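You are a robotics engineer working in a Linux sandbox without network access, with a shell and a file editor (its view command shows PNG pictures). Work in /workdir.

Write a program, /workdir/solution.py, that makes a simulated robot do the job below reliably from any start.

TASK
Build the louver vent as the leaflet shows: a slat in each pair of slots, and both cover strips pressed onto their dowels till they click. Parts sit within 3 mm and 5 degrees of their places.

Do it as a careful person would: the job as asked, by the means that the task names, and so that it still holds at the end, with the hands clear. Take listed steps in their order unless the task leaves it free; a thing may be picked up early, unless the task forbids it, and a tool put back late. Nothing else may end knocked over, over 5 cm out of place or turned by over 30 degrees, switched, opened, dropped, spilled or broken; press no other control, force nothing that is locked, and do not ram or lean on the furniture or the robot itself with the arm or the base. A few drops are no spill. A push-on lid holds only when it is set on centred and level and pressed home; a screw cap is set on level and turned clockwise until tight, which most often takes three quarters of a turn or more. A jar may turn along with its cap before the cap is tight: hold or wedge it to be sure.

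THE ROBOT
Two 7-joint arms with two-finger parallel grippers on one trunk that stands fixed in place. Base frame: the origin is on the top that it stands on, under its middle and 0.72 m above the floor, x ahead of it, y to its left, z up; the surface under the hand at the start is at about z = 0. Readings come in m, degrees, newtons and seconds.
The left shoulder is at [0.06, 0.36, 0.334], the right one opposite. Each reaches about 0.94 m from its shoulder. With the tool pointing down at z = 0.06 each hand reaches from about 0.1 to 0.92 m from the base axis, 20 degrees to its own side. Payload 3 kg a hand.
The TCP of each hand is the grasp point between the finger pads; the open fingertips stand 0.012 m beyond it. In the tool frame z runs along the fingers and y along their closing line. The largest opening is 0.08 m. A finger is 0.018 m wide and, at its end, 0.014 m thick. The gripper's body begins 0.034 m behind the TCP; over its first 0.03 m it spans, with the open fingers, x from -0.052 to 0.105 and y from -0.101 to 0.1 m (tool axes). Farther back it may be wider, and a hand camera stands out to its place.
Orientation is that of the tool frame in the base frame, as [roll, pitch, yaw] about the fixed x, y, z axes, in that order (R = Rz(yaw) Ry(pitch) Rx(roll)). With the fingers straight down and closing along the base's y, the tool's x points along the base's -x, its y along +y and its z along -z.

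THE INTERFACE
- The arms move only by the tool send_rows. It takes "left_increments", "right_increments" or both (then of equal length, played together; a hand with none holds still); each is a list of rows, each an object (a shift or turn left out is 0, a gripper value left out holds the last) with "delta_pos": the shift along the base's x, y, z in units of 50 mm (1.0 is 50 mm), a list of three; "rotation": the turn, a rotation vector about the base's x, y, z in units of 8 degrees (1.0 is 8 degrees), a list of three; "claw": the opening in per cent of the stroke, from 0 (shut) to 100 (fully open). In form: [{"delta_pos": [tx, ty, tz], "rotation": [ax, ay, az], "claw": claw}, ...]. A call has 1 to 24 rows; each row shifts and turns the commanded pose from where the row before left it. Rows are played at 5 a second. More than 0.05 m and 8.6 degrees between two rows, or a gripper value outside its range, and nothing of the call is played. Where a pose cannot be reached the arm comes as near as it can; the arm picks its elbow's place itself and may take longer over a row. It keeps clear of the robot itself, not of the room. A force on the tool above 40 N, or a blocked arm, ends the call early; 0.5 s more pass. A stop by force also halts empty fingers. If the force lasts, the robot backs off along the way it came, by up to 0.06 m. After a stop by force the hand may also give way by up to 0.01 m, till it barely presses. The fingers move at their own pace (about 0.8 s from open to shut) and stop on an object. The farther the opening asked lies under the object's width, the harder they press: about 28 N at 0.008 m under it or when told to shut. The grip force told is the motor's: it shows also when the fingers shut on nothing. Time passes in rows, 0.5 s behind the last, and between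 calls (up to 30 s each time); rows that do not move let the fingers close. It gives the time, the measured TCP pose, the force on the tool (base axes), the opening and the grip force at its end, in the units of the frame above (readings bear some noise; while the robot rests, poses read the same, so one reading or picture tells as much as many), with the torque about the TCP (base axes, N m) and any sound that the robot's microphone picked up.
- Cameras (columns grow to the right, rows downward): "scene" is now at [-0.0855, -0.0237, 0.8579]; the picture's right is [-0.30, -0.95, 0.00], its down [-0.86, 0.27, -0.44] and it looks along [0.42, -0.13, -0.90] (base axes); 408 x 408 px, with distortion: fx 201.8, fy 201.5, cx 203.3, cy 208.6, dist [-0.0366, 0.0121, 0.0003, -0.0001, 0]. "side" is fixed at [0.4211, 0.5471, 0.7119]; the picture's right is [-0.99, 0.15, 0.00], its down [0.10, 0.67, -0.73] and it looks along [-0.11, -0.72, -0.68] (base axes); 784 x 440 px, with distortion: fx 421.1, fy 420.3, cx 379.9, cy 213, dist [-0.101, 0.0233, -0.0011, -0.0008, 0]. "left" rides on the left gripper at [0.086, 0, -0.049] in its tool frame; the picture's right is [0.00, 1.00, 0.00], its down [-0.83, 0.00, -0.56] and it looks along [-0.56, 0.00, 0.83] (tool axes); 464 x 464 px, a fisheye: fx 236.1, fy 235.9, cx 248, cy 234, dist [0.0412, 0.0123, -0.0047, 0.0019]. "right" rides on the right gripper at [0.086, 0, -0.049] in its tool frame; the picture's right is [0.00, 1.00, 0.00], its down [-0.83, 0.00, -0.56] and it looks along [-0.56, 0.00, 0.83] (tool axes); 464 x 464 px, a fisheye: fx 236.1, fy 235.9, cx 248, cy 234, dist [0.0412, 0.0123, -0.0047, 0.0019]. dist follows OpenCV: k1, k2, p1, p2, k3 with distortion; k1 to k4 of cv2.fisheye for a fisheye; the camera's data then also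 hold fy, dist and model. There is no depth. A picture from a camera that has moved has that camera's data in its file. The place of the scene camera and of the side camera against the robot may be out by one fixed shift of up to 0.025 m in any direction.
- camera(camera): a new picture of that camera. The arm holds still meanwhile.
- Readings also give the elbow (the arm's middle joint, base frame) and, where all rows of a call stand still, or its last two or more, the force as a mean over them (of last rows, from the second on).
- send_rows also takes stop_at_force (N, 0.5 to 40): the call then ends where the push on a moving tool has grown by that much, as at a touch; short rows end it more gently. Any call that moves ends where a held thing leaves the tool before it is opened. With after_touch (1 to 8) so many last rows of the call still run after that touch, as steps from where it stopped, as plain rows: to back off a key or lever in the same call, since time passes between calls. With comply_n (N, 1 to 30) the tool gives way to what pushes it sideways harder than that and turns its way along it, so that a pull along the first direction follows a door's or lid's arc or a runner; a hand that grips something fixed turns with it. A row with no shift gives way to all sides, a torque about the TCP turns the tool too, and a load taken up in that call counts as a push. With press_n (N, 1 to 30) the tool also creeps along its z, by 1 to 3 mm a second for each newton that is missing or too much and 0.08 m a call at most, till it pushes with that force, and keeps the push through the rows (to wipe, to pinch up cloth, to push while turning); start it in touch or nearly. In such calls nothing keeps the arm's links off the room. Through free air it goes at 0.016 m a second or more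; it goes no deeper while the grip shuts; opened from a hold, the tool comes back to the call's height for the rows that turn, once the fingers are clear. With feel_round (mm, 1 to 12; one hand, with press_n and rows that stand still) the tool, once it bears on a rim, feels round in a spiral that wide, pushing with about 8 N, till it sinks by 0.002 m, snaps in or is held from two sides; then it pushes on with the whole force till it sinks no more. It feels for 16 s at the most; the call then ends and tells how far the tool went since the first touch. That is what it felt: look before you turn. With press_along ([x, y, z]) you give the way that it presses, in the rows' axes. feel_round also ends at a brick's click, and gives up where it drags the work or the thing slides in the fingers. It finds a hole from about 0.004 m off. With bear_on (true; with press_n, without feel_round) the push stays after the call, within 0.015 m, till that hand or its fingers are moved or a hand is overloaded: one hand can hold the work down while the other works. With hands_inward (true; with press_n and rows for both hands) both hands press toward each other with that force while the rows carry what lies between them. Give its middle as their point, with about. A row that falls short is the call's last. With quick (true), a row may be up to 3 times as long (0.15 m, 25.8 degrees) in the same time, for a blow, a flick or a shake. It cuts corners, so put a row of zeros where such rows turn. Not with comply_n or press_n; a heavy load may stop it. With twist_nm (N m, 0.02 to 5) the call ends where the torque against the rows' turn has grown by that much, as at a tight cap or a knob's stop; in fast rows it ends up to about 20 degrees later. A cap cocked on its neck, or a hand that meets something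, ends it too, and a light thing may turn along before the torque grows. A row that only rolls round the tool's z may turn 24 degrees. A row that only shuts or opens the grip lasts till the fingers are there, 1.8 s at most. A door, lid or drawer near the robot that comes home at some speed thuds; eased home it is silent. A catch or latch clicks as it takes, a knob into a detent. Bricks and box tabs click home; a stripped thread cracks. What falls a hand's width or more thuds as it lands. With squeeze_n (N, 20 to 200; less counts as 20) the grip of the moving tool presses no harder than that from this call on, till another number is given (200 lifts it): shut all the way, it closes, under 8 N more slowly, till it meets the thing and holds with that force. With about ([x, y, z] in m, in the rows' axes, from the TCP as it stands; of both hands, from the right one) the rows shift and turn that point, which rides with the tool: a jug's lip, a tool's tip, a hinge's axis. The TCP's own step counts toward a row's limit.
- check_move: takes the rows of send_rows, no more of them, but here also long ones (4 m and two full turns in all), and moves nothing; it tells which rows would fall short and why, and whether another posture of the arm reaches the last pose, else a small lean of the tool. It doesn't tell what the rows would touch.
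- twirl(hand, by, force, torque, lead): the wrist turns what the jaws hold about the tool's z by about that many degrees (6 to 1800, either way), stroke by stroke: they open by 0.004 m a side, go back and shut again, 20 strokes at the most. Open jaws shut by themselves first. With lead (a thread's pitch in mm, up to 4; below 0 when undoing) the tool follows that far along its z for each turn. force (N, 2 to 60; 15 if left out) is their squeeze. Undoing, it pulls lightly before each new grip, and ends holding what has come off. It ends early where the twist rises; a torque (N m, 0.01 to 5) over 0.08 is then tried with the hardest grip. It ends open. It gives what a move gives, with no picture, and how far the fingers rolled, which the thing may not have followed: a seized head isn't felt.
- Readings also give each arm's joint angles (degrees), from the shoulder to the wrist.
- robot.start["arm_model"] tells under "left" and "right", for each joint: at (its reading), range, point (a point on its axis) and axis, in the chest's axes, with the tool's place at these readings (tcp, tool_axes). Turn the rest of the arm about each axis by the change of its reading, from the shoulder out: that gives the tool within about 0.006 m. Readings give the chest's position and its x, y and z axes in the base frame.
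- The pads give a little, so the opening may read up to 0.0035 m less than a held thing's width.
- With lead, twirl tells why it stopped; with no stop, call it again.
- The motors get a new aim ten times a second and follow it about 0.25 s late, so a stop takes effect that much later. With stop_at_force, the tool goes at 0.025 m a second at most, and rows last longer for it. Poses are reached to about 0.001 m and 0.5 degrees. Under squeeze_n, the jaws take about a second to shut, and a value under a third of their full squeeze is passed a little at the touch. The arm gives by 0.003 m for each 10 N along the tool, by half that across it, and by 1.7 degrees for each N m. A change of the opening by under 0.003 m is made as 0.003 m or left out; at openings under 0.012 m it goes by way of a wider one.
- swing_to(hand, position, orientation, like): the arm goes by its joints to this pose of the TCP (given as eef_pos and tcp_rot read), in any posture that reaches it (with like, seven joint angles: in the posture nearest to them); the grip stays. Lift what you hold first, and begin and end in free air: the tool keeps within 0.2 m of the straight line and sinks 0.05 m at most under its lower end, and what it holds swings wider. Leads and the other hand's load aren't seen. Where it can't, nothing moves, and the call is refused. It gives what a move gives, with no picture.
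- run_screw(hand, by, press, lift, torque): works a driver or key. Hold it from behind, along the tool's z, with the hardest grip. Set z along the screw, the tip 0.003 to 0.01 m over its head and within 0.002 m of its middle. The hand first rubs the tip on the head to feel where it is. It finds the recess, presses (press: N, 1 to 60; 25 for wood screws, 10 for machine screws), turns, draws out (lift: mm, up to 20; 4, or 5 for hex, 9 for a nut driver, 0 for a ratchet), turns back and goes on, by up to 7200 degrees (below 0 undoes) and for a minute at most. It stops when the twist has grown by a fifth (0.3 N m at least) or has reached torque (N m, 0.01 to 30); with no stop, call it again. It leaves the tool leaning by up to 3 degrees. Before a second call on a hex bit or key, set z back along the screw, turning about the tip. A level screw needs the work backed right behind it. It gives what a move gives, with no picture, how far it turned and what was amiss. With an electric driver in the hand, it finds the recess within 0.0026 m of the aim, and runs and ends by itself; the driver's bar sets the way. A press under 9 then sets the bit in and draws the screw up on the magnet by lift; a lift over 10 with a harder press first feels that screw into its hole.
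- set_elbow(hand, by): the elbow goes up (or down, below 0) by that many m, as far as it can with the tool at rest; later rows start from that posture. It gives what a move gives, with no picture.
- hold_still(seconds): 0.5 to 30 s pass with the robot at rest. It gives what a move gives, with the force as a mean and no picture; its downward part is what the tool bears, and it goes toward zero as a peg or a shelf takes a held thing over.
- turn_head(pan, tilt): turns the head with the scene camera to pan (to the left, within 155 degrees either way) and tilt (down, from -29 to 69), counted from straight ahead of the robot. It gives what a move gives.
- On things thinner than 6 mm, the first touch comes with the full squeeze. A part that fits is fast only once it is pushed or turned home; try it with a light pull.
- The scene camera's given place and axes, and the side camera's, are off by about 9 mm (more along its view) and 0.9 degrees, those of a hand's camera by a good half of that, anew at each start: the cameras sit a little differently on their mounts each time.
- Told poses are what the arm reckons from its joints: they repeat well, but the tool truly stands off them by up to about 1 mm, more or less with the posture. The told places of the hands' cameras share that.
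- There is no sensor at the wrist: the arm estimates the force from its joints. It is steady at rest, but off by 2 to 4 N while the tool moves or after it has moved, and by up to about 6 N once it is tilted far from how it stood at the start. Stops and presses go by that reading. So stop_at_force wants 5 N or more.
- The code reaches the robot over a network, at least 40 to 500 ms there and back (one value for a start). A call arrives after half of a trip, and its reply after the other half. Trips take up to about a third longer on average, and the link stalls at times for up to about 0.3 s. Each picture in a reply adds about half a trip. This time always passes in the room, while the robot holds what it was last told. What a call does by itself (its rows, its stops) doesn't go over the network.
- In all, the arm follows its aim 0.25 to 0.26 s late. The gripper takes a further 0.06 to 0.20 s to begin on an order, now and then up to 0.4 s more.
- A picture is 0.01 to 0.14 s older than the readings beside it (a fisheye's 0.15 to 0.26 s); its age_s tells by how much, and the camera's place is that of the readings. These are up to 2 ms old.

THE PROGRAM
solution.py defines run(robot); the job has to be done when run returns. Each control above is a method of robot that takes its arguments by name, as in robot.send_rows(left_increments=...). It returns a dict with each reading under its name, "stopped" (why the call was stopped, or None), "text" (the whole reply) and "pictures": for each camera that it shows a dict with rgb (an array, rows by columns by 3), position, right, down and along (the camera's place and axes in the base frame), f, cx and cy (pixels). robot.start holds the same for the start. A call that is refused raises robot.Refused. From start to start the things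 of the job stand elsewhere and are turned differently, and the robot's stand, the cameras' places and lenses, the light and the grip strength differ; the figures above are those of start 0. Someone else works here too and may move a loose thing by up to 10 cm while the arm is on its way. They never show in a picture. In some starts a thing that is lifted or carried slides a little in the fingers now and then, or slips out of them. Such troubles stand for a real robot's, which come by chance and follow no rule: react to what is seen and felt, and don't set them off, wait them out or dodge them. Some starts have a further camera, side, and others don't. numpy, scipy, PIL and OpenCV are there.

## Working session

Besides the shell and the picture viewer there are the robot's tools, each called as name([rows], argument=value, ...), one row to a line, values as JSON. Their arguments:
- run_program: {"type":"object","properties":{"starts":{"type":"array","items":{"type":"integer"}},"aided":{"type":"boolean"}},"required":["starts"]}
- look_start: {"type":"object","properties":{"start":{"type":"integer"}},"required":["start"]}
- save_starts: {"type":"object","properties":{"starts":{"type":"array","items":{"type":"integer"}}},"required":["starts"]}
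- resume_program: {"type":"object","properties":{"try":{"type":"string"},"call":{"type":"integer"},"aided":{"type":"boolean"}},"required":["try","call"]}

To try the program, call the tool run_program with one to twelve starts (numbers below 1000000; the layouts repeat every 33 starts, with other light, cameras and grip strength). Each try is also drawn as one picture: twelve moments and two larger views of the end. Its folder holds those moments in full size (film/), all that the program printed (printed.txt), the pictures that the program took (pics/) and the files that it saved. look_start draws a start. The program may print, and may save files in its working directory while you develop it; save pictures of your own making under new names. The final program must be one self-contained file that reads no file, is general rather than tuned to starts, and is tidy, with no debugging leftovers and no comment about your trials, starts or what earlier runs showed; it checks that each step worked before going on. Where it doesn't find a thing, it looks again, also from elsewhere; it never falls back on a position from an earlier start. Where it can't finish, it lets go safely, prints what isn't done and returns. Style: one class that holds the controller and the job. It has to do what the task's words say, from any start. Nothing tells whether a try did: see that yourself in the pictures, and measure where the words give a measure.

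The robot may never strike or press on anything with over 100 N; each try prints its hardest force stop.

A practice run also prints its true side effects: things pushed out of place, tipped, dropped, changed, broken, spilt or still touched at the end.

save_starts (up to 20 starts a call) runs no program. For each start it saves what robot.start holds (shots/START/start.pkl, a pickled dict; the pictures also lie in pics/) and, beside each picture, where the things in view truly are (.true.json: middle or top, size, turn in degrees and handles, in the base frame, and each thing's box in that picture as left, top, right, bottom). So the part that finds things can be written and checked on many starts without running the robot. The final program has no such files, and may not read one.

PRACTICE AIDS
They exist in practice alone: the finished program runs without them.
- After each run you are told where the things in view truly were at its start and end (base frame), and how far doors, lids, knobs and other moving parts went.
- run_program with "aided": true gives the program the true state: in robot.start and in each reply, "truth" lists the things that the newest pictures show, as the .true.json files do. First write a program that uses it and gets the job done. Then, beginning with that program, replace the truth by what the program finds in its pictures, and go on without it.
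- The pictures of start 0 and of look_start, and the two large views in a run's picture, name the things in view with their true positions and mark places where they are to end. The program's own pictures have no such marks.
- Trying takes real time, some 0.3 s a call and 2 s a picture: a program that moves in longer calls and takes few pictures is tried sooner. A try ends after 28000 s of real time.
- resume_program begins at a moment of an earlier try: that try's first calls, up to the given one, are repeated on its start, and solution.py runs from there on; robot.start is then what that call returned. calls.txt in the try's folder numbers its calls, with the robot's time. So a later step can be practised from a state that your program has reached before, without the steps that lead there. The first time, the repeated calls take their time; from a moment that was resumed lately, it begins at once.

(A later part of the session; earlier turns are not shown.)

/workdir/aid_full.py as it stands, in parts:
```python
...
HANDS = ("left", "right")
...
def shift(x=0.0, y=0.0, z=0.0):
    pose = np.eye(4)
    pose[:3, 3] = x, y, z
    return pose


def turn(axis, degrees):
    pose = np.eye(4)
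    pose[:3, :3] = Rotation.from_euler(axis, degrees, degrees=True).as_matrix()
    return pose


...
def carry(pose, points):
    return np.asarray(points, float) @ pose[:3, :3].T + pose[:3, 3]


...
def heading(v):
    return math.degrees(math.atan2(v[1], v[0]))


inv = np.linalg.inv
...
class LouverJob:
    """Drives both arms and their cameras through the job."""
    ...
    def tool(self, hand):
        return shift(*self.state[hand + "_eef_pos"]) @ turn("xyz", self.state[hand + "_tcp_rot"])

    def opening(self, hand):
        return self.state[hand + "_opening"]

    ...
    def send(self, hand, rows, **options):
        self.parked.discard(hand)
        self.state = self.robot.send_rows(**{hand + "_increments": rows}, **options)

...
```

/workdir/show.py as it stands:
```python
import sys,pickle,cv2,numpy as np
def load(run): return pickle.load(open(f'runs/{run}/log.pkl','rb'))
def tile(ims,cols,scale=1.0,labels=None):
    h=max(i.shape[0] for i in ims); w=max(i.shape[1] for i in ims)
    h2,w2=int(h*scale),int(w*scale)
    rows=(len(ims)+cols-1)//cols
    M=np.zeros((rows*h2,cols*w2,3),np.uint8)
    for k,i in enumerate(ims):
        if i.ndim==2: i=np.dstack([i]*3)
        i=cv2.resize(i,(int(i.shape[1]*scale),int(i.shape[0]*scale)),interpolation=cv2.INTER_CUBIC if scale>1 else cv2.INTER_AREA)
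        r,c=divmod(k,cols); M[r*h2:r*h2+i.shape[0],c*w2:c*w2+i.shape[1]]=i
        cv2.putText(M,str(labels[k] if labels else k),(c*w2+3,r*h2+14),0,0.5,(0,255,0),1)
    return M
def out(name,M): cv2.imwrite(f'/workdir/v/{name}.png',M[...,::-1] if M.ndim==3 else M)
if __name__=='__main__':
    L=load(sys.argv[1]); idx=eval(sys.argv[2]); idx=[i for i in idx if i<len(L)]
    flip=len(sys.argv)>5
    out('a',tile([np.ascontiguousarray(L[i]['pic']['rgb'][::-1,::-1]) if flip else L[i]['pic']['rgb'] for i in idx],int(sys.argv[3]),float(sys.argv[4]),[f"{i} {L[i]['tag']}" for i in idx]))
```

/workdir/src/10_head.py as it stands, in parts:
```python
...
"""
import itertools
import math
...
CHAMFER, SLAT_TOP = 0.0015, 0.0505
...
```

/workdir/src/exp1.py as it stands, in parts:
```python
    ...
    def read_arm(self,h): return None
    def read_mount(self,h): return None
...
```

run_program(starts=[1], aided=true)

```text
start 1: the program ran to its end; ended at 90 s after 56 calls; force stops 0; side effects: none; picture: runs/013_start1/film.png
truly, at the start (base frame, m): louver slat middle [0.462, 0.498, 0.031], turned -88.0 degrees; louver slat middle [0.463, 0.458, 0.031], turned -88.0 degrees; louver slat middle [0.464, 0.418, 0.031], turned -88.0 degrees; louver slat middle [0.465, 0.378, 0.031], turned -88.0 degrees; louver slat middle [0.32, -0.186, 0.031], turned -91.0 degrees; louver slat middle [0.319, -0.226, 0.031], turned -91.0 degrees; louver slat middle [0.319, -0.266, 0.031], turned -91.0 degrees; louver slat middle [0.318, -0.306, 0.031], turned -91.0 degrees; louver slat middle [0.317, -0.346, 0.031], turned -91.0 degrees; cover strip middle [0.157, -0.021, 0.006], turned -77.0 degrees; cover strip middle [0.249, 0.073, 0.006], turned -85.0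 degrees; leaflet middle [0.692, 0.199, 0.133], turned -90.0 degrees; slat stand middle [0.464, 0.438, 0.012], turned 2.0 degrees; louver frame middle [0.445, 0.07, 0.023], turned -90.0 degrees; folding rule middle [0.73, -0.4, 0.017], turned -80.0 degrees; slat stand middle [0.319, -0.266, 0.012], turned -1.0 degrees
truly, at the end (base frame, m): louver slat middle [0.462, 0.498, 0.031], turned -88.0 degrees; louver slat middle [0.463, 0.458, 0.031], turned -88.0 degrees; louver slat middle [0.464, 0.418, 0.031], turned -88.0 degrees; louver slat middle [0.465, 0.378, 0.031], turned -88.0 degrees; louver slat middle [0.32, -0.186, 0.031], turned -91.0 degrees; louver slat middle [0.319, -0.226, 0.031], turned -91.0 degrees; louver slat middle [0.319, -0.266, 0.031], turned -91.0 degrees; louver slat middle [0.318, -0.306, 0.031], turned -91.0 degrees; louver slat middle [0.317, -0.346, 0.031], turned -91.0 degrees; cover strip middle [0.157, -0.021, 0.006], turned -77.0 degrees; cover strip middle [0.249, 0.073, 0.006], turned -85.0 degrees
park 2.3 [  0 -35   0 125   0 110   0] [  0 -36   0 125   0 110   0] [-0.2 -0.5  0.4] [-0.1 -0.2 -0.2] [ 0.  -0.5  0.2] [ 0.  -0.3  0.4] None
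park 2.4 [  0 -35   0 125   0 110   0] [  1 -35  -1 125   0 110   0] [ 0.2 -0.4  0.1] [-0.2 -0.1  0.1] [ 0.3 -0.4  0. ] [ 0.6 -0.3 -0.3] None
pick 3.1 [ 34 -14   0 172   0  22  34] [ 32 -14   2 172   1  23  33] [-0.3  0.1  0.1] [-0.1  0.2  0.1] [-0.1  0.1  0.3] [0.4 0.1 0.1] None
slot0 2.7 [ 30   6   0 147  72  29 -36] [ 30   6   0 147  72  29 -36] [-0.1  0.3 -0.2] [ 0.2 -0.1  0.2] [-0.3  0.1 -0.2] [-0.4  0.2 -0.4] None
pick 2.6 [  3 -13   0 166   1  45   2] [  3 -13   0 166   1  45   1] [-0.1 -0.4  0. ] [ 0.1 -0.1  0.2] [ 0.1 -0.1  0. ] [-0.5 -0.3 -0.2] None
slot4 2.7 [ 42  14   0 137  75  24 -27] [ 40  14   2 137  75  23 -27] [ 0.3 -0.2 -0.4] [ 0.  -0.2  0.1] [ 0.3 -0.5 -0.3] [ 0.1 -0.3  0.1] None
near 4.2 [  3 -25   0 182   0  24   3] [ -74   22   90  155  136  -33 -125] [0.3 0.4 0. ] [-0.1 -0.1 -0. ] [0.4 0.6 0. ] [-0.1  0.2  0.5] None
slot8 4.5 [ 51  23   0 124  70  21 -13] [ 52  23   0 124  70  21 -12] [-0.3  0.4  0.3] [-0.1  0.2  0. ] [-0.1  0.1  0.4] [-0.3  0.3 -0.2] None
park 3.1 [  0 -35   0 125   0 110   0] [  0 -36   0 125   0 110   0] [-0.5  0.1 -0.1] [-0.1 -0.1 -0.2] [-0.4  0.2 -0.1] [-0.1  0.3  0.1] None
pick 3.0 [ -3   0   0 155   0  25  -3] [ -1   0  -2 155   0  25  -2] [ 0.5 -0.3  0. ] [ 0.2  0.3 -0.1] [ 0.4 -0.3  0.2] [ 0.  -0.3 -0.3] None
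slot5 2.5 [ 48  24   0 116 -23  66  62] [ 47  24   1 116 -23  67  62] [ 0.1 -0.7  0. ] [ 0.1 -0.  -0.2] [ 0.4 -0.   0. ] [0.6 0.2 0.4] None
pick 2.8 [-19   3   0 151   0  26 -19] [-13   3  -6 151   1  26 -19] [-0.3  0.4  0.2] [-0.1 -0.   0. ] [ 0.  -0.1  0. ] [-0.2 -0.3  0.1] None
slot0 3.1 [ 56  41   0  87 -17  80  64] [ 56  41   1  87 -18  80  64] [-0.4 -0.3  0.7] [ 0.  -0.2  0.1] [-0.1 -0.  -0.1] [-0.1  0.2  0.6] None
park 3.1 [  0 -35   0 125   0 110   0] [  0 -36   0 125   0 110   0] [-0.5  0.   0.1] [ 0.  -0.2  0.3] [-0.3 -0.4  0.2] [ 0.1 -0.4  0.2] None
639]
left joints allow a turn about the tool's z of: [300.0, -210.0]
chest position: [0.0, -0.0002, 0.3341]
chest axes: [[1.0, 0.0, 0.0], [0.0, 1.0, 0.0], [0.0, 0.0, 1.0]]
head pan, tilt: [10.6, 65.3]
```

```bash
cd /workdir; python3 - <<'E'
from show import *
ims=[];lab=[]
for s in (28,7,16,1,2,3,4,5):
    L=load(f'012_start{s}')
    ims+=[L[0]['pic']['rgb'],L[1]['pic']['rgb']]; lab+=[s,s]
out('a',tile(ims,4,0.85,lab))
L=load('012_start1'); print([t for t in L[0]['start']['truth'] if t['name'] in('leaflet','slat stand')])
E
```

```text
[{'name': 'leaflet', 'centre': [0.692, 0.199, 0.133], 'size': [0.42, 0.193, 0.265], 'yaw': -90.0, 'tilt': 0, 'foot_top_z': [0.0, 0.265]}, {'name': 'slat stand', 'centre': [0.464, 0.438, 0.012], 'size': [0.1, 0.16, 0.024], 'yaw': 2.0, 'tilt': 0, 'foot_top_z': [0.0, 0.024]}, {'name': 'slat stand', 'centre': [0.319, -0.266, 0.012], 'size': [0.1, 0.2, 0.024], 'yaw': -1.0, 'tilt': 0, 'foot_top_z': [0.0, 0.024]}]
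```

View /workdir/v/a.png

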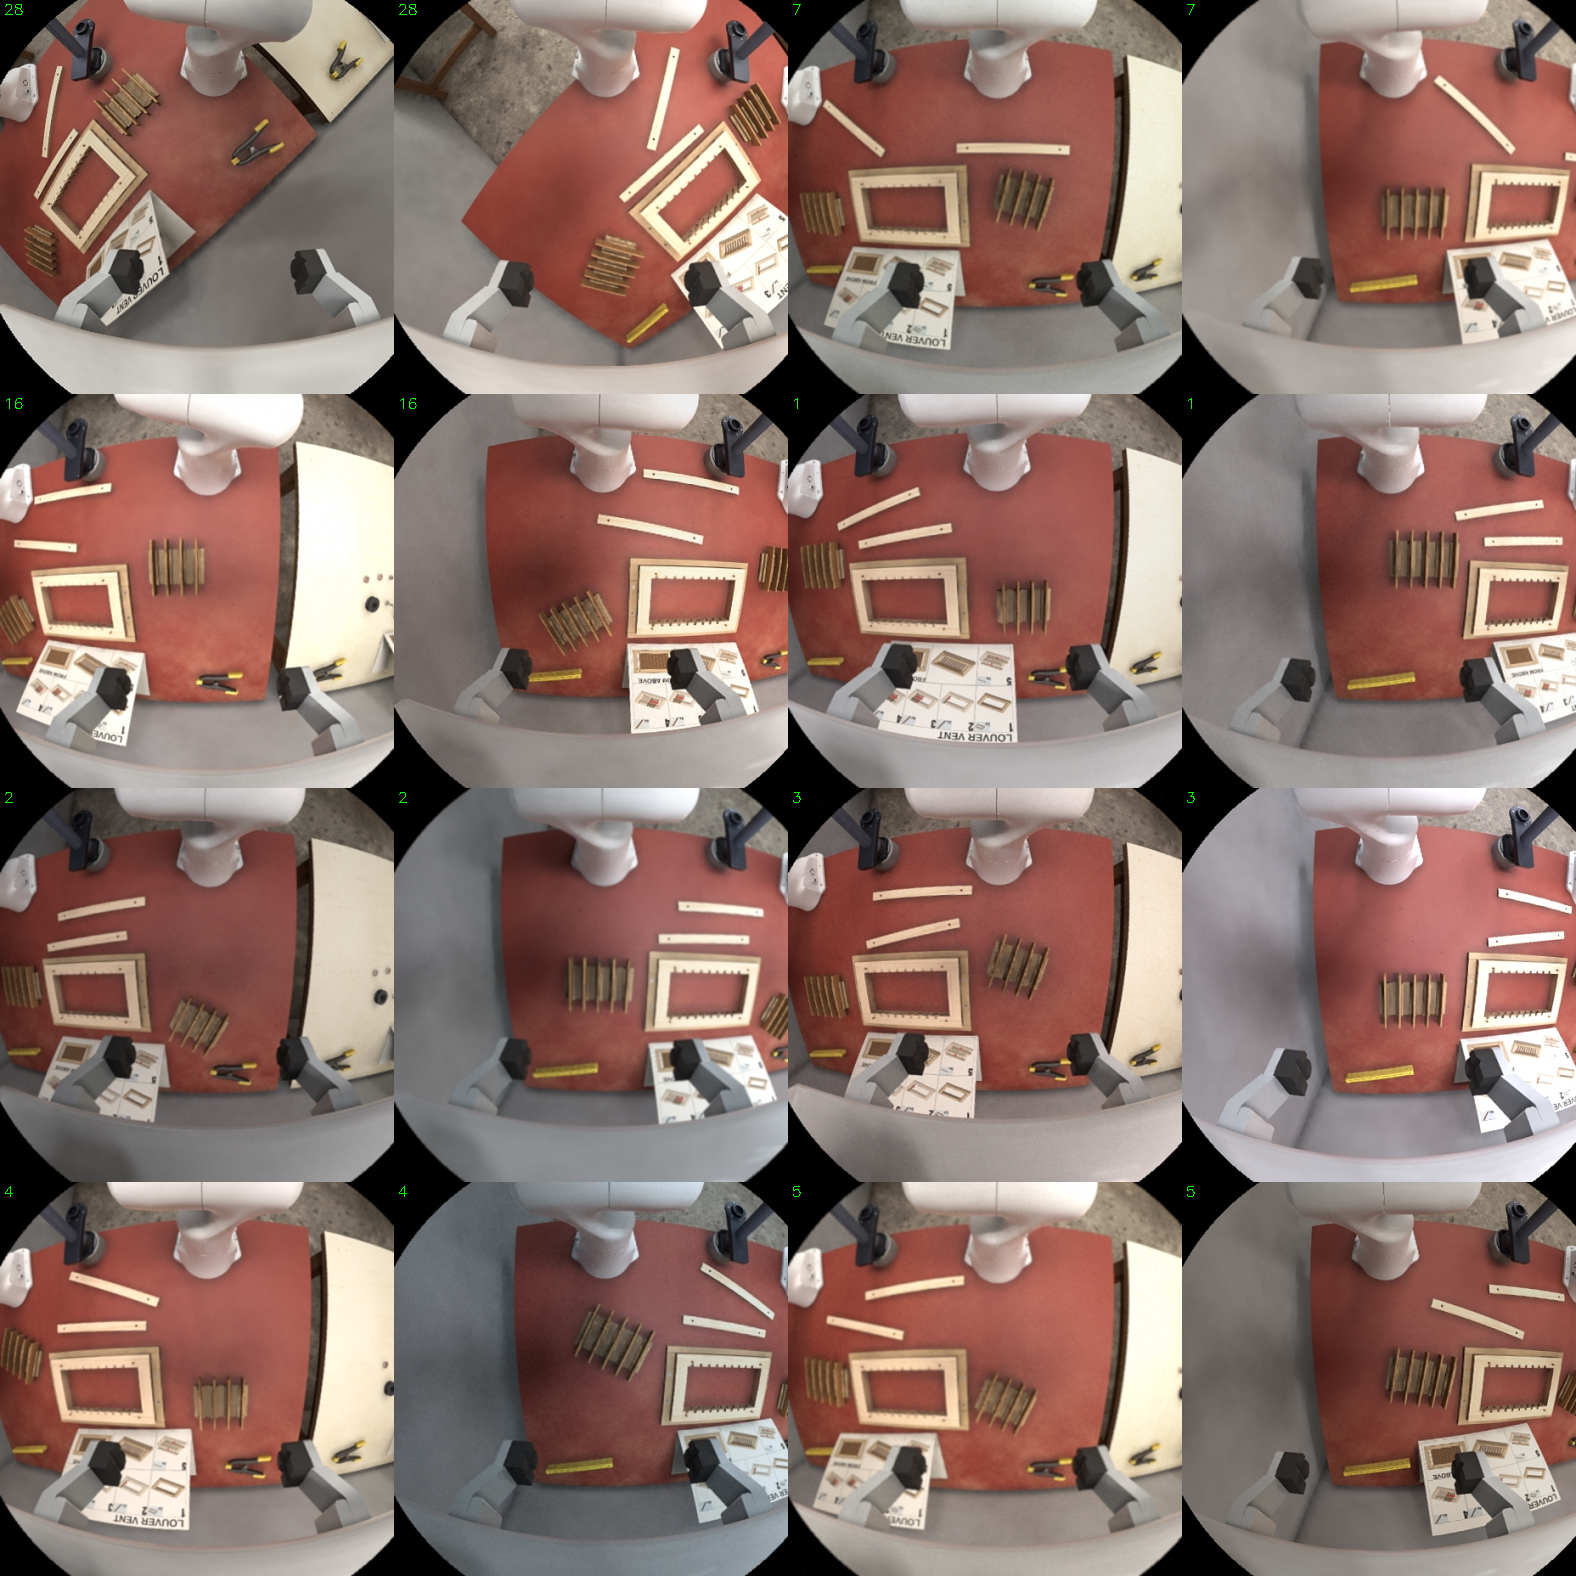

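```bash
cd /workdir; python3 - <<'E'
from show import *
ims=[];lab=[]
for s,n in ((28,2),(7,1),(7,4),(16,3),(4,2),(4,7)):
    L=load(f'012_start{s}')
    e=[e for e in L if e['tag']=='hover'][n]
    im=e['pic']['rgb'][30:420,178:318]
    l=np.log(cv2.GaussianBlur(im.astype(np.float32),(0,0),0.7)+6); b=l[...,1]-l[...,2]
    ims+=[im,np.clip(b*400,0,255).astype(np.uint8)]; lab+=[s,'b']
out('a',tile(ims,6,1.8,lab))
E
```

```text
(no output)
```

View /workdir/v/a.png

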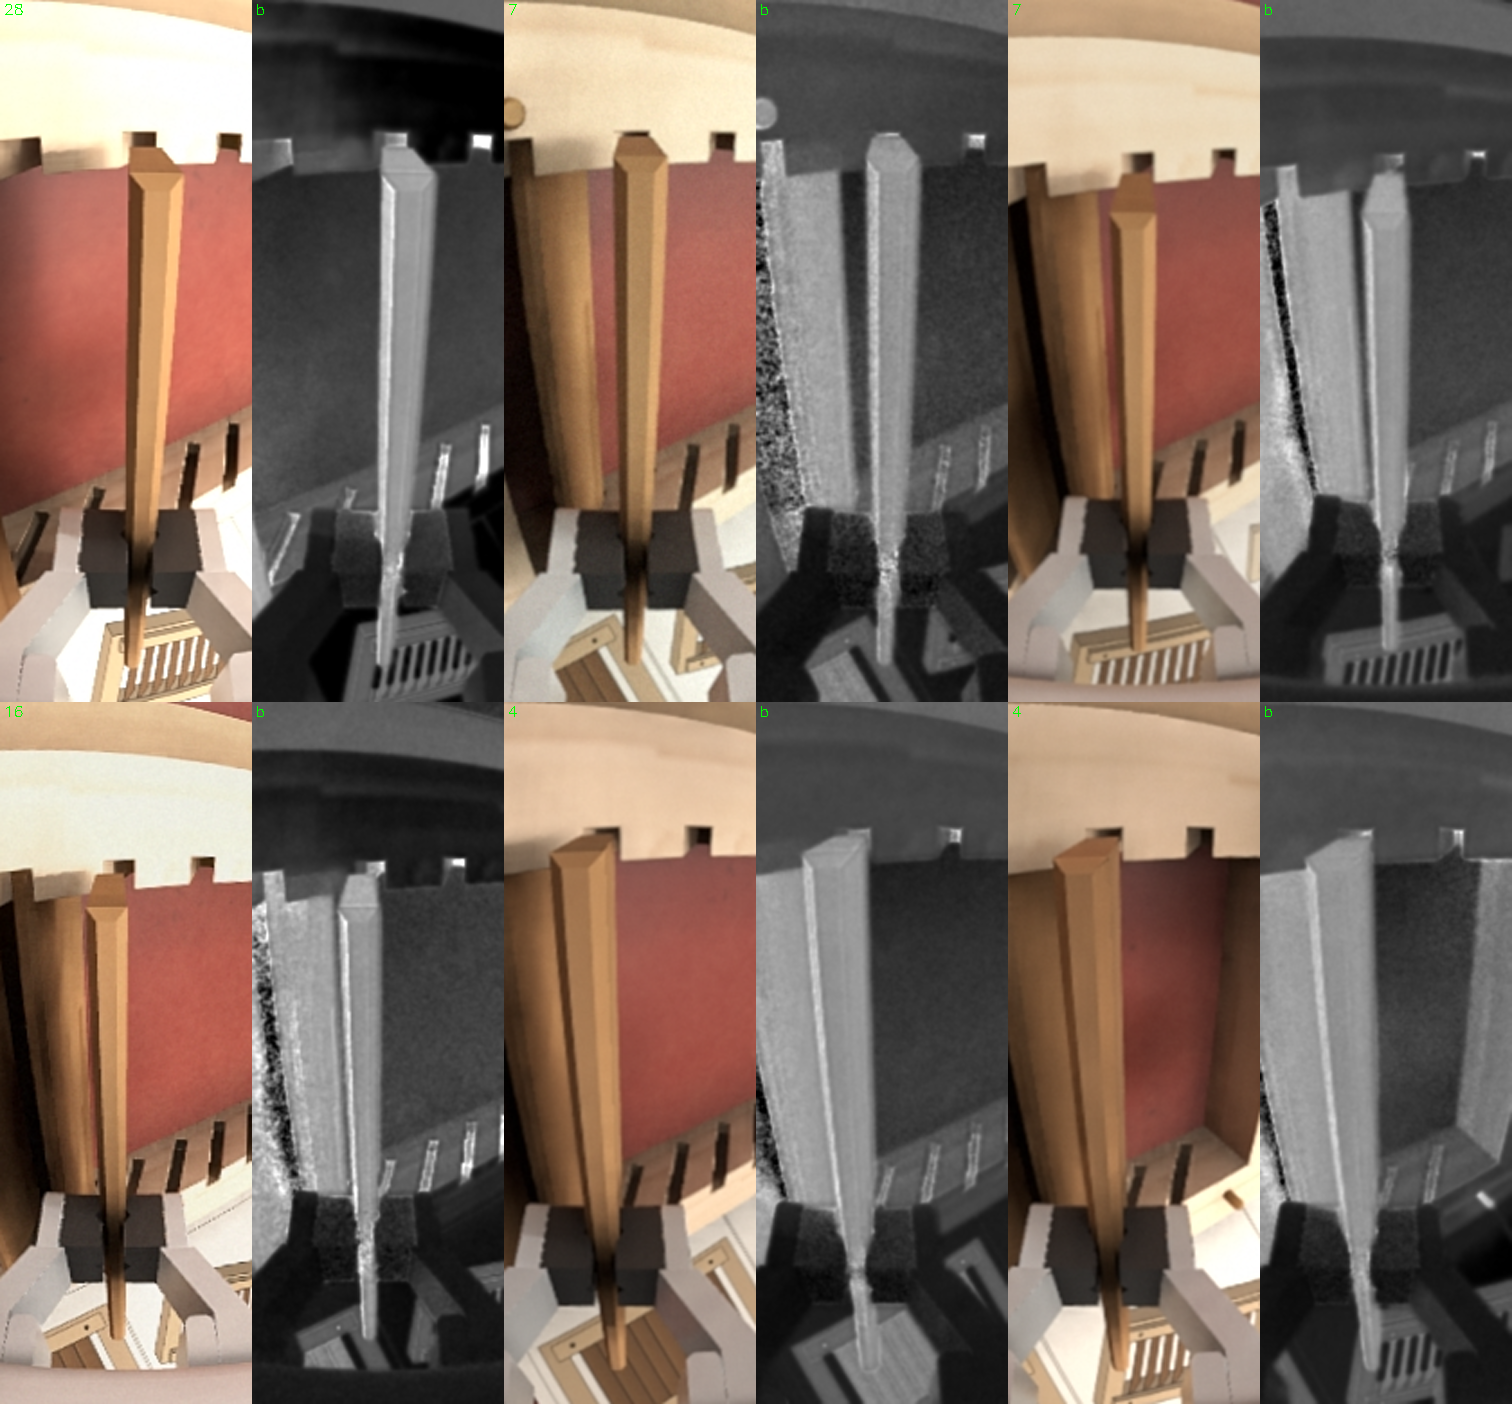

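```bash
cd /workdir; cat > src/40_vision.py <<'E'

    # ---------------------------------------------------------------- pictures

    def look(self, hand):
        """A new picture from a hand, once that has stood still for longer than a picture is old."""
        parked = hand in self.parked
        self.send(hand, [{}])
        if parked:
            self.parked.add(hand)
        picture = self.robot.camera(camera=hand)["pictures"][hand]
        return self.develop(hand, picture, self.tool(hand), self.opening(hand))

    def develop(self, hand, picture, tool, opening):
        """Maps of how red (like the bench), brown (like a slat) and light a picture is, and of what the hand leaves in sight."""
        view = SimpleNamespace(hand=hand, tool=tool, lens=picture, rgb=picture["rgb"].astype(np.float32))
        rows, columns = np.indices(view.rgb.shape[:2])
        across, down = (columns - picture["cx"]) / picture["f"], (rows - picture["cy"]) / picture["fy"]
        view.clear = ((np.hypot(across, down) < 1.04) & (down < 0.72 - 0.25 * across ** 2)).astype(np.uint8)
        for side in (-1, 1):
            for near, far, top, bottom in ((0.0, 0.016, -0.010, 0.013), (0.002, 0.029, -0.040, -0.004)):
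                corners = list(itertools.product((-0.012, 0.012), side * (opening / 2 + np.array([near, far])), (top, bottom)))
                self.hide(view, carry(tool, corners))
        r, g, b = np.log(cv2.GaussianBlur(view.rgb, (0, 0), 0.7) + 6).transpose(2, 0, 1)
        red, brown = r - 2 * g + b, g - b
        if hand not in self.bench_colour:
            bench = (view.clear > 0) & (red > np.percentile(red[view.clear > 0], 75))
            self.bench_colour[hand] = np.median(red[bench]), np.median(brown[bench])
        bench_red, bench_brown = self.bench_colour[hand]
        view.red, view.brown, view.light = 1 + (red - bench_red) / 0.45, (brown - bench_brown) / 0.35, g
        return view

    def hide(self, view, corners):
        outline = cv2.convexHull(np.round(self.project(view, corners)).astype(np.int32))
        cv2.fillConvexPoly(view.clear, outline, 0)
        cv2.polylines(view.clear, [outline], True, 0, 5)

    def camera(self, view):
        return view.tool @ self.mount[view.hand]

    def project(self, view, points, camera=None):
        local = carry(inv(self.camera(view) if camera is None else camera), points)
        radius = np.hypot(local[..., 0], local[..., 1]) + 1e-12
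        angle, lens = np.arctan2(radius, local[..., 2]), view.lens
        bent = angle * np.polyval([*lens["dist"][::-1], 1], np.minimum(angle, 1.4) ** 2)
        return local[..., :2] * (bent / radius)[..., None] * (lens["f"], lens["fy"]) + (lens["cx"], lens["cy"])

    @staticmethod
    def sample(image, pixels):
        pixels = pixels.astype(np.float32)
        return cv2.remap(image, pixels[..., 0], pixels[..., 1], cv2.INTER_LINEAR)

    # ---------------------------------------------------------------- finding things by their colours

    def overhead(self, views, centre, size, cell):
        """The views' maps laid out on a level square round a centre; the nearest camera counts most."""
        steps = (np.arange(size) - (size - 1) / 2) * cell
        points = centre + np.stack([*np.meshgrid(steps, steps), np.zeros((size, size))], axis=-1)
        total, weights = 0, 1e-9
        for view in views:
            pixels = self.project(view, points)
            distance = np.linalg.norm(points - self.camera(view)[:3, 3], axis=-1, keepdims=True)
            weight = self.sample(view.clear, pixels)[..., None] * distance ** -12
            maps = [np.clip(view.red, 0, 1), np.clip(view.brown, 0, 1.2), view.light, np.ones_like(view.red)]
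            total, weights = total + weight * self.sample(np.dstack(maps), pixels), weights + weight
        return (total / weights).astype(np.float32)

    def search(self, views, centre, reach, cell, angles, score, least, size):
        """Slides and turns a pattern of patches over the overhead maps; gives its best places as (score, pose), apart by size."""
        count = 2 * round((reach + size[0] / 2 + 0.03) / cell) + 1
        maps, middle, found = self.overhead(views, centre, count, cell), (count - 1) / 2, []
        for angle in angles:
            turned = cv2.warpAffine(maps, cv2.getRotationMatrix2D((middle, middle), angle, 1), (count, count))

            def patch(length, width, along=0.0, across=0.0):
                mean = cv2.blur(turned, tuple(2 * int(side / cell / 2) + 1 for side in (length, width)))
                mean = np.roll(mean, (-round(across / cell), -round(along / cell)), axis=(0, 1))
                red, brown, light = (mean[..., :3] / (mean[..., 3:] + 1e-3)).transpose(2, 0, 1)
                return SimpleNamespace(red=red, brown=brown, light=light, seen=mean[..., 3])

            scores = score(patch)
            for row, column in np.argwhere((scores > least) & (scores == cv2.dilate(scores, np.ones((7, 7))))):
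                if math.hypot(row - middle, column - middle) * cell < reach:
                    place = shift(*centre) @ turn("z", angle) @ shift((column - middle) * cell, (row - middle) * cell)
                    found.append((float(scores[row, column]), place))
        kept = []
        for value, place in sorted(found, key=lambda item: -item[0]):
            if not any((np.abs(carry(inv(other), place[:3, 3])[:2]) < size).all() for _, other in kept):
                kept.append((value, place))
        return kept

    @staticmethod
    def frame_score(patch):
        sides = [patch(0.32, 0.028, across=s * 0.098) for s in (-1, 1)] + [patch(0.028, 0.18, along=s * 0.168) for s in (-1, 1)]
        inside = patch(0.26, 0.12)
        return inside.red - np.max([side.red + 1 - side.seen for side in sides], axis=0) - np.mean([side.red for side in sides], axis=0)

    @staticmethod
    def stand_score(patch):
        inside = patch(0.14, 0.09)
        rim = np.mean([patch(0.14, 0.02, across=s * 0.10).red for s in (-1, 1)], axis=0)
        return np.minimum(2 * inside.brown, 1 - inside.red) * inside.seen * np.minimum(0.5 + rim, 1)

    @staticmethod
    def strip_score(patch):
        scores = []
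        for along in (-0.105, 0.0, 0.105):
            top, flanks = patch(0.105, 0.018, along), [patch(0.105, 0.008, along, s * 0.021) for s in (-1, 1)]
            scores.append(np.minimum(top.light - np.max([flank.light for flank in flanks], axis=0), 0.6) * top.seen - 0.5 * top.brown)
        ends = [patch(0.012, 0.018, s * 0.152).light - patch(0.012, 0.018, s * 0.170).light for s in (-1, 1)]
        return np.min(scores, axis=0) + 0.25 * np.clip(ends, -0.6, 0.8).sum(axis=0)

    @staticmethod
    def slat_score(patch):
        def wood(p):
            return np.exp(p.light) * p.brown

        top = patch(0.15, 0.004)
        level = wood(top) + 5
        ridge = [1 - wood(patch(0.15, 0.002, across=s * 0.006)) / level for s in (-1, 1)]
        tips = [(wood(patch(0.008, 0.004, s * 0.072)) - wood(patch(0.008, 0.004, s * 0.084))) / level for s in (-1, 1)]
        brown = np.min([patch(0.05, 0.004, along).brown for along in (-0.05, 0.0, 0.05)], axis=0)
        return np.minimum(brown, 0.8) * (np.min(ridge, axis=0) + np.mean(ridge, axis=0) + np.clip(tips, -1, 1).mean(axis=0))
E
cat > dev.py <<'E'
import importlib.util,sys,glob,time,os
from show import *
np.set_printoptions(suppress=True,linewidth=200,precision=2)
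src=''.join(open(f'/workdir/src/{n}.py').read() for n in ('10_head','30_arm','40_vision'))
exec(compile(src,'sol','exec'))
def job(L):
    j=LouverJob.__new__(LouverJob); j.state=L[0]['start']; j.bench_colour={}
    j.mount={h:j.read_mount(h) for h in HANDS}; j.arm={h:j.read_arm(h) for h in HANDS}
    j.views=[j.develop(e['hand'],e['pic'],e['tool'],e['opening']) for e in L[:2]]
    return j
def V(j,e): return j.develop(e['hand'],e['pic'],e['tool'],e['opening'])
RUNS=['010_start0']+[f'012_start{s}' for s in (28,7,16,1,3,4,5)]
def truth(e,name): return [t for t in e['truth'] if t['name']==name]
def g8(x,lo=0,hi=1): return np.clip((x-lo)/(hi-lo)*255,0,255).astype(np.uint8)
E
python3 - <<'E'
exec(open('dev.py').read())
ims=[]
for r in (RUNS[1],RUNS[5],RUNS[6]):
    L=load(r); j=job(L); print(j.bench_colour)
    v=j.views[1]
    ims+=[(v.rgb*(0.4+0.6*v.clear[...,None])).astype(np.uint8),g8(v.red),g8(v.brown,0,1.3)]
    v=V(j,[e for e in L if e['tag']=='pre'][0]); ims+=[(v.rgb*(0.4+0.6*v.clear[...,None])).astype(np.uint8)]
out('a',tile(ims,4,0.8))
E
```

```text
{'left': (np.float32(0.4532795), np.float32(0.13546133)), 'right': (np.float32(0.51131296), np.float32(0.16040087))}
{'left': (np.float32(0.5432277), np.float32(0.12156725)), 'right': (np.float32(0.51787806), np.float32(0.057105064))}
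{'left': (np.float32(0.50106335), np.float32(0.122801304)), 'right': (np.float32(0.4736266), np.float32(0.054871798))}
```

View /workdir/v/a.png

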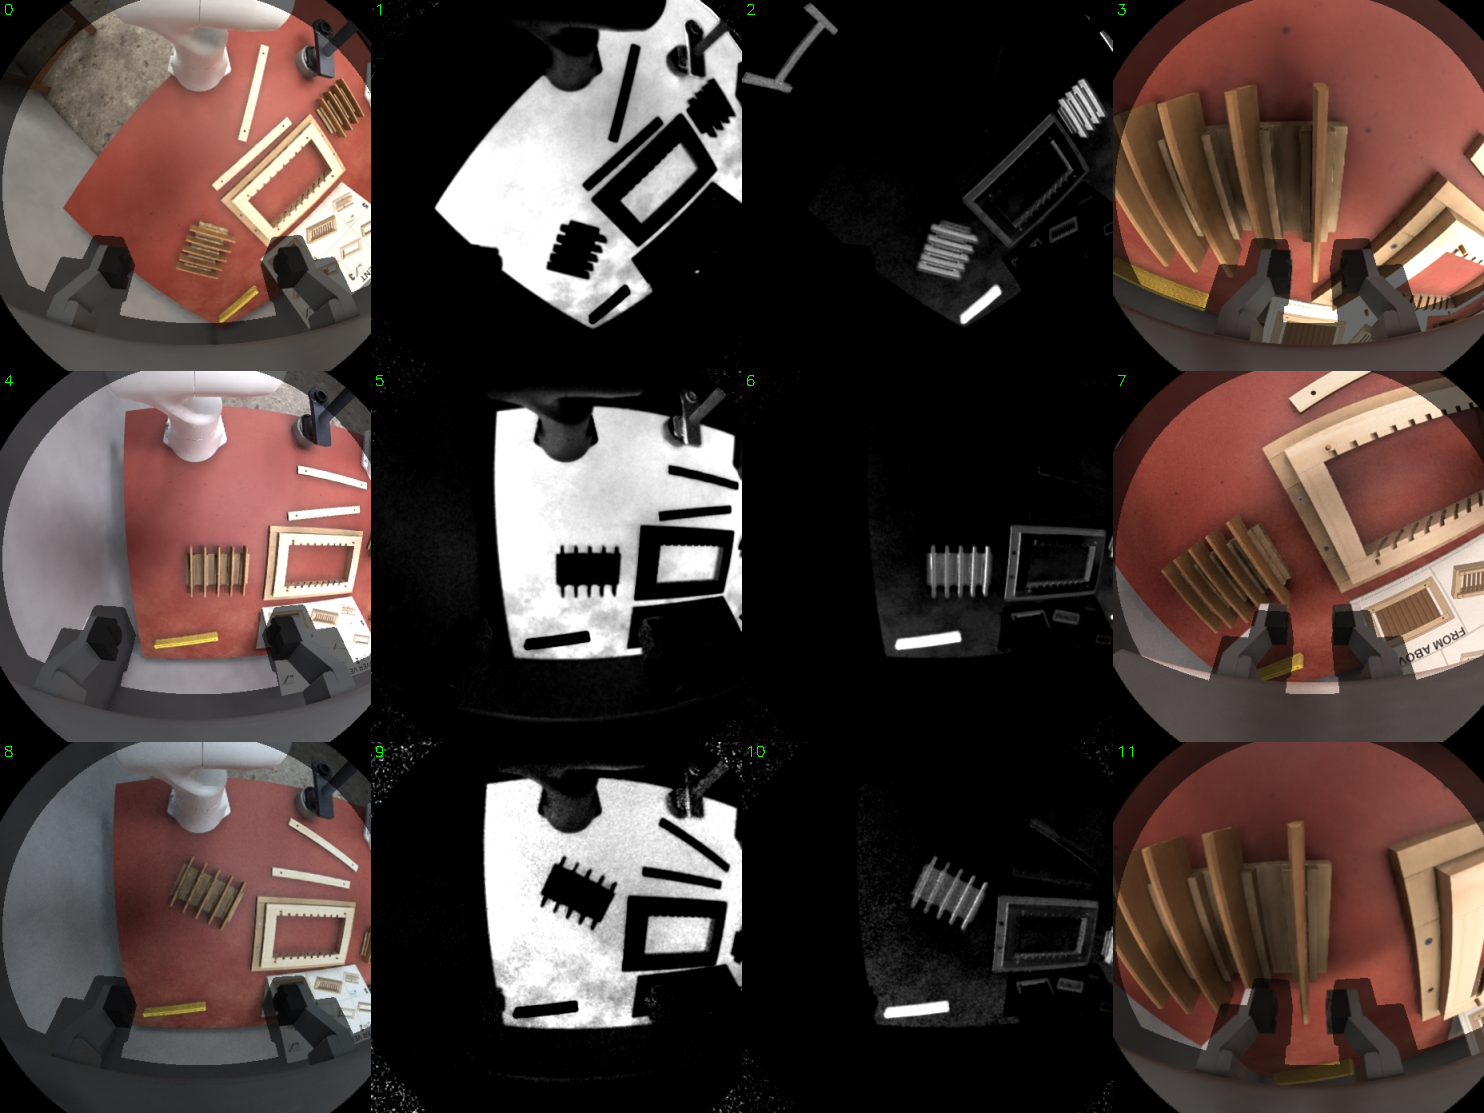

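```bash
cd /workdir; sed -i 's/np.hypot(across, down) < 1.04) & (down < 0.72 - 0.25/np.hypot(across, down) < 1.07) \& (down < 0.70 - 0.23/' src/40_vision.py; cat > t_survey.py <<'E'
exec(open('dev.py').read())
def fmt(found,T,mod=180):
    o=[]
    for v,p in found:
        t=min(T,key=lambda t:np.linalg.norm(np.array(t['centre'][:2])-p[:2,3])) if T else None
        d=np.linalg.norm(np.array(t['centre'][:2])-p[:2,3])*1e3 if t else 999
        o.append(f"{v:.2f}({d:.0f},{(heading(p[:,0])-t['yaw']+mod/2)%mod-mod/2:.0f})" if d<40 else f"{v:.2f}X[{p[0,3]:.2f},{p[1,3]:.2f}]")
    return ' '.join(o)
for r in (sys.argv[1:] or RUNS):
    L=load(r); j=job(L); t=time.time()
    f=j.search(j.views,(0.35,0,0.025),0.5,0.005,range(0,180,4),j.frame_score,0.1,(0.3,0.2)); t1=time.time()
    s=j.search(j.views,(0.35,0,0.035),0.7,0.008,range(0,180,15),j.stand_score,0.15,(0.14,0.14)); t2=time.time()
    p=j.search(j.views,(0.3,0,0.012),0.7,0.004,range(0,180,2),j.strip_score,0.15,(0.3,0.022)); t3=time.time()
    S=L[0]['start']['truth']
    print(r,np.round([t1-t,t2-t1,t3-t2],1),'\n  F',fmt(f[:3],[t for t in S if t['name']=='louver frame']),'\n  S',fmt(s[:5],[t for t in S if t['name']=='slat stand']),'\n  P',fmt(p[:5],truth(L[0],'cover strip')))
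E
python3 t_survey.py
```

```text
010_start0 [0.5 0.1 5.6] 
  F 0.75(5,-2) 
  S 1.00(5,88) 0.90(22,-86) 0.67X[0.61,0.53] 0.66X[0.69,-0.54] 0.58X[0.71,0.37] 
  P 0.95(4,-1) 0.94(1,-2) 0.41X[0.36,-0.14] 0.40X[0.89,-0.06] 0.40X[0.89,-0.16]
012_start28 [0.3 0.  6. ] 
  F 0.80(8,1) 
  S 1.00(9,-87) 0.96X[0.14,0.13] 0.81X[0.93,-0.21] 0.53X[0.11,0.60] 0.44X[0.25,0.53] 
  P 0.96(4,0) 0.94(6,-1) 0.40X[0.97,0.19] 0.40X[-0.21,-0.19] 0.39X[0.53,0.11]
012_start7 [0.3 0.1 5.3] 
  F 0.84(8,-2) 
  S 1.00(25,-89) 0.94(8,89) 0.72X[0.77,-0.46] 0.50X[0.72,0.57] 0.45X[0.38,0.23] 
  P 0.94(6,-1) 0.93(5,1) 0.40X[0.79,0.03] 0.40X[-0.23,0.00] 0.40X[0.71,-0.01]
012_start16 [0.3 0.1 5.2] 
  F 0.74(14,-2) 0.30X[-0.01,-0.18] 0.18X[0.68,-0.38] 
  S 1.00(19,-86) 0.89(15,-90) 0.65X[0.69,-0.51] 0.57X[0.74,0.41] 0.54X[0.62,0.56] 
  P 0.98(8,-1) 0.93(8,-1) 0.40X[0.89,0.16] 0.40X[-0.23,0.00] 0.39X[-0.07,-0.18]
012_start1 [0.4 0.1 5.7] 
  F 0.88(8,2) 
  S 0.99(10,-89) 0.97(19,88) 0.73X[0.77,-0.46] 0.51X[0.67,0.51] 0.48X[0.46,0.68] 
  P 0.95(7,1) 0.94(8,1) 0.45X[0.78,0.26] 0.42X[0.72,0.26] 0.41X[0.97,0.19]
012_start3 [0.4 0.1 5.8] 
  F 0.85(13,2) 0.18X[0.03,0.13] 
  S 1.00(18,-90) 0.88(13,-87) 0.73X[0.78,-0.46] 0.53X[0.68,0.52] 0.50X[0.61,-0.07] 
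  P 0.91(5,0) 0.88(5,-1) 0.41X[0.72,0.14] 0.40X[0.92,0.17] 0.40X[-0.23,0.00]
012_start4 [0.4 0.1 5.6] 
  F 0.85(5,-2) 0.15X[0.06,0.16] 
  S 0.88X[0.32,-0.31] 0.85(16,-90) 0.73X[0.72,-0.49] 0.59X[0.74,0.51] 0.48X[0.10,0.65] 
  P 0.86(8,-2) 0.86(8,-1) 0.55X[0.36,0.02] 0.42X[0.72,0.14] 0.41X[-0.05,-0.02]
012_start5 [0.4 0.1 5.4] 
  F 0.87(14,-2) 0.21X[0.04,0.19] 
  S 1.00X[0.40,-0.30] 0.89(5,-82) 0.75X[0.68,-0.27] 0.74X[0.77,-0.47] 0.55X[0.72,0.56] 
  P 0.80(15,0) 0.78(3,-1) 0.42X[0.89,-0.06] 0.41X[0.87,-0.14] 0.40X[-0.23,0.02]
```

```bash
cd /workdir; python3 - <<'E'
s=open('src/40_vision.py').read()
a=s.index("            def patch(length"); b=s.index("            scores = score(patch)")
s=s[:a]+'''            @functools.cache
            def means(length, width):
                sums = cv2.split(cv2.blur(turned, tuple(2 * int(side / cell / 2) + 1 for side in (length, width))))
                return [total / (sums[3] + 1e-3) for total in sums[:3]] + [sums[3]]

            def patch(length, width, along=0.0, across=0.0):
                row, column = margin + round(across / cell), margin + round(along / cell)
                red, brown, light, seen = (mean[row:row + inner, column:column + inner] for mean in means(length, width))
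                return SimpleNamespace(red=red, brown=brown, light=light, seen=seen)

'''+s[b:]
s=s.replace("""        count = 2 * round((reach + size[0] / 2 + 0.03) / cell) + 1
""","""        inner, margin = 2 * round(reach / cell) + 1, round((size[0] / 2 + 0.04) / cell)
        count = inner + 2 * margin
""")
s=s.replace("for row, column in np.argwhere((scores > least) & (scores == cv2.dilate(scores, np.ones((7, 7))))):","for row, column in np.argwhere((scores > least) & (scores == cv2.dilate(scores, np.ones((7, 7))))) + margin:")
s=s.replace("float(scores[row, column])","float(scores[row - margin, column - margin])")
s=s.replace("""        inside = patch(0.14, 0.09)
        rim = np.mean([patch(0.14, 0.02, across=s * 0.10).red for s in (-1, 1)], axis=0)
        return np.minimum(2 * inside.brown, 1 - inside.red) * inside.seen * np.minimum(0.5 + rim, 1)
""","""        parts = [patch(0.07, 0.045, along, across) for along in (-0.035, 0.035) for across in (-0.022, 0.022)]
        return np.min([np.minimum(part.brown, 1 - part.red) * part.seen for part in parts], axis=0)
""")
open('src/40_vision.py','w').write(s)
s=open('src/10_head.py').read().replace("import itertools","import functools\nimport itertools")
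open('src/10_head.py','w').write(s)
s=open('t_survey.py').read()
s=s.replace("    S=L[0]","    sl=[x for v,c in s[:4] for x in j.search(j.views,(c[0,3],c[1,3],SLAT_TOP),0.13,0.002,range(0,180,3),j.slat_score,0.2,(0.13,0.02))]\n    print('  L',fmt(sorted(sl,key=lambda x:-x[0])[:14],truth(L[0],'louver slat')),time.time()-t3)\n    S=L[0]").replace(",'\\n  P',fmt(p[:5],truth(L[0],'cover strip'))","").replace("'\\n  F',fmt(f[:3],[t for t in S if t['name']=='louver frame']),","")
open('t_survey.py','w').write(s)
E
python3 t_survey.py
```

```text
  L 0.90(2,-89) 0.86(2,-89) 0.86(2,-89) 0.79(7,-89) 0.79(2,-89) 0.73(5,-89) 0.67(4,-89) 0.62(5,-89) 0.55X[0.69,-0.52] 0.54(6,-89) 0.46X[0.67,-0.55] 0.31X[0.38,0.08] 0.30X[0.69,0.40] 0.25X[0.47,0.09] 0.5654301643371582
010_start0 [0.1 0.  2.1] 
  S 0.55X[0.70,-0.54] 0.50(7,88) 0.43(12,-86) 0.31X[0.69,0.39] 0.30X[0.60,0.53]
  L 0.84X[0.13,0.63] 0.80(10,-90) 0.75(10,-90) 0.73(12,-90) 0.71(12,-90) 0.64(16,88) 0.63(18,88) 0.57X[0.93,-0.21] 0.57(14,-89) 0.51(8,-78) 0.51X[0.92,-0.24] 0.44(11,88) 0.38X[0.13,0.60] 0.31X[0.85,-0.17] 0.6731393337249756
012_start28 [0.1 0.  2.4] 
  S 0.73X[0.93,-0.20] 0.60X[0.69,-0.36] 0.44X[0.14,0.11] 0.25X[0.14,0.62] 0.16X[0.26,0.54]
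  L 0.88(7,89) 0.84(7,89) 0.77(5,89) 0.71(12,-89) 0.71(13,-89) 0.64(3,89) 0.61(12,-89) 0.60(12,-89) 0.57(13,-89) 0.50X[0.68,-0.36] 0.45X[0.70,-0.43] 0.22X[0.69,-0.54] 0.21X[0.70,-0.22] 0.20X[0.61,-0.48] 0.6455914974212646
012_start7 [0.1 0.  2.2] 
  S 0.63X[0.71,-0.42] 0.49(25,-89) 0.44(14,89) 0.19X[0.64,-0.11] 0.18X[0.75,0.57]
  L 0.97(12,-90) 0.93X[0.74,-0.59] 0.89(12,-90) 0.80(9,-90) 0.79(13,-89) 0.79X[0.70,-0.51] 0.77(15,-89) 0.75(13,-89) 0.74(13,-89) 0.70(13,-89) 0.65(11,-90) 0.64X[0.67,-0.50] 0.45X[0.60,-0.48] 0.40X[0.65,-0.51] 0.763115406036377
012_start16 [0.1 0.  2. ] 
  S 0.50(28,79) 0.49X[0.70,-0.54] 0.41(29,-90) 0.29X[0.73,0.44] 0.28X[0.64,-0.20]
  L 0.95(10,-89) 0.88(10,-89) 0.77(8,-89) 0.71(6,-89) 0.68(13,-89) 0.67(6,-89) 0.66(13,-89) 0.65(13,88) 0.52X[0.70,-0.37] 0.51(13,88) 0.49X[0.71,-0.44] 0.37X[0.69,0.57] 0.34X[0.40,-0.15] 0.29X[0.34,-0.13] 0.7472493648529053
012_start1 [0.2 0.  2.2] 
  S 0.63X[0.73,-0.46] 0.46(21,88) 0.45(34,-89) 0.24X[0.75,0.57] 0.22X[0.64,0.10]
  L 0.93(12,-90) 0.92(11,-90) 0.88(12,-90) 0.87(11,-90) 0.67(9,-90) 0.66(9,-90) 0.66(10,-90) 0.63(8,-90) 0.55(9,-90) 0.55X[0.70,-0.37] 0.52X[0.71,-0.45] 0.32X[0.72,0.53] 0.31X[0.68,0.49] 0.31X[0.68,0.57] 0.8514325618743896
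012_start3 [0.2 0.  2.6] 
  S 0.62X[0.72,-0.44] 0.47(30,-90) 0.40(17,-87) 0.22X[0.71,0.58] 0.21X[0.48,-0.17]
  L 0.73(2,-88) 0.73(4,89) 0.71(5,-88) 0.68(5,89) 0.59(5,89) 0.58(11,-90) 0.58(14,-90) 0.58X[0.69,-0.41] 0.52X[0.70,-0.49] 0.51(10,-90) 0.50(9,-90) 0.33X[0.69,0.52] 0.31(35,5) 0.25X[0.71,-0.44] 0.8043286800384521
012_start4 [0.2 0.  2.2] 
  S 0.63X[0.72,-0.47] 0.42X[0.30,-0.35] 0.40(14,-90) 0.31X[0.72,0.54] 0.19X[0.51,0.18]
  L 1.06(17,-90) 1.01(18,-90) 1.01(19,-90) 0.87(19,-90) 0.68(8,89) 0.66(17,-90) 0.63(7,89) 0.60(7,89) 0.58X[0.69,-0.38] 0.58X[0.69,-0.38] 0.56(7,89) 0.51X[0.72,-0.45] 0.51X[0.72,-0.45] 0.47(34,-81) 0.6988704204559326
012_start5 [0.2 0.  2.3] 
  S 0.63X[0.72,-0.47] 0.51(19,-81) 0.42(10,-82) 0.37X[0.70,-0.33] 0.20X[0.70,0.52]
```

```bash
cd /workdir; python3 - <<'E'
exec(open('dev.py').read())
for r in RUNS:
    L=load(r); j=job(L); S=L[0]['start']['truth']; o={}
    for e in L:
        if e['tag'] not in('survey','look','pre') or e['hand']=='scene': continue
        v=V(j,e); c=j.camera(v)[:3,3]
        for t in truth(e,'louver slat')+[t for t in S if t['name']=='folding rule']:
            if t['tilt']>5 or np.linalg.norm(np.array(t['centre'][:2])-c[:2])>0.6*c[2]+(0.2 if 'rule' in t['name'] else 0): continue
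            P=carry(shift(*t['centre'][:2],t['foot_top_z'][1])@turn('z',t['yaw']+(0 if 'rule' in t['name'] else 90)),[[x,0,0] for x in np.linspace(-.06,.06,20)])
            uv=j.project(v,P)[None]
            if j.sample(v.clear,uv).mean()<0.9: continue
            o.setdefault((t['name'][-4:],e['tag']=='survey'),[]).append([np.median(j.sample(m,uv)) for m in (v.red,v.brown)])
    print(r,[(k,np.round(np.percentile(x,[5,50,95],axis=0).T,1).tolist()) for k,x in sorted(o.items())])
E
```

```text
010_start0 [(('slat', False), [[-0.3, -0.2, -0.0], [0.5, 0.6, 0.7]]), (('slat', True), [[-0.2, -0.2, -0.1], [0.5, 0.5, 0.7]])]
012_start28 [(('slat', False), [[-0.3, -0.3, -0.3], [0.5, 0.6, 0.7]]), (('slat', True), [[-0.3, -0.2, 0.4], [0.1, 0.3, 0.5]])]
012_start7 [(('rule', True), [[-0.3, -0.3, -0.3], [1.3, 1.3, 1.3]]), (('slat', False), [[-0.3, -0.3, -0.2], [0.6, 0.6, 0.7]]), (('slat', True), [[-0.2, -0.2, -0.2], [0.4, 0.6, 0.7]])]
012_start16 [(('slat', False), [[-0.3, -0.2, -0.1], [0.3, 0.6, 0.7]]), (('slat', True), [[-0.2, -0.1, 0.1], [0.4, 0.5, 0.7]])]
012_start1 [(('rule', True), [[-1.6, -1.6, -1.6], [2.1, 2.1, 2.1]]), (('slat', True), [[-0.2, -0.2, 0.0], [0.3, 0.4, 0.4]])]
012_start3 [(('rule', True), [[-1.5, -1.5, -1.5], [1.9, 1.9, 1.9]]), (('slat', False), [[-0.3, -0.2, -0.2], [0.4, 0.7, 0.7]]), (('slat', True), [[-0.2, -0.2, -0.1], [0.3, 0.4, 0.5]])]
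012_start4 [(('rule', True), [[-1.2, -1.2, -1.2], [1.8, 1.8, 1.8]]), (('slat', False), [[-0.2, -0.2, 0.2], [0.3, 0.4, 0.8]]), (('slat', True), [[-0.2, -0.2, -0.2], [0.4, 0.5, 0.5]])]
012_start5 [(('rule', True), [[-0.9, -0.9, -0.9], [1.7, 1.7, 1.7]]), (('slat', False), [[-0.3, -0.2, -0.2], [0.5, 0.7, 0.7]]), (('slat', True), [[-0.2, -0.2, 0.4], [0.1, 0.4, 0.5]])]
```

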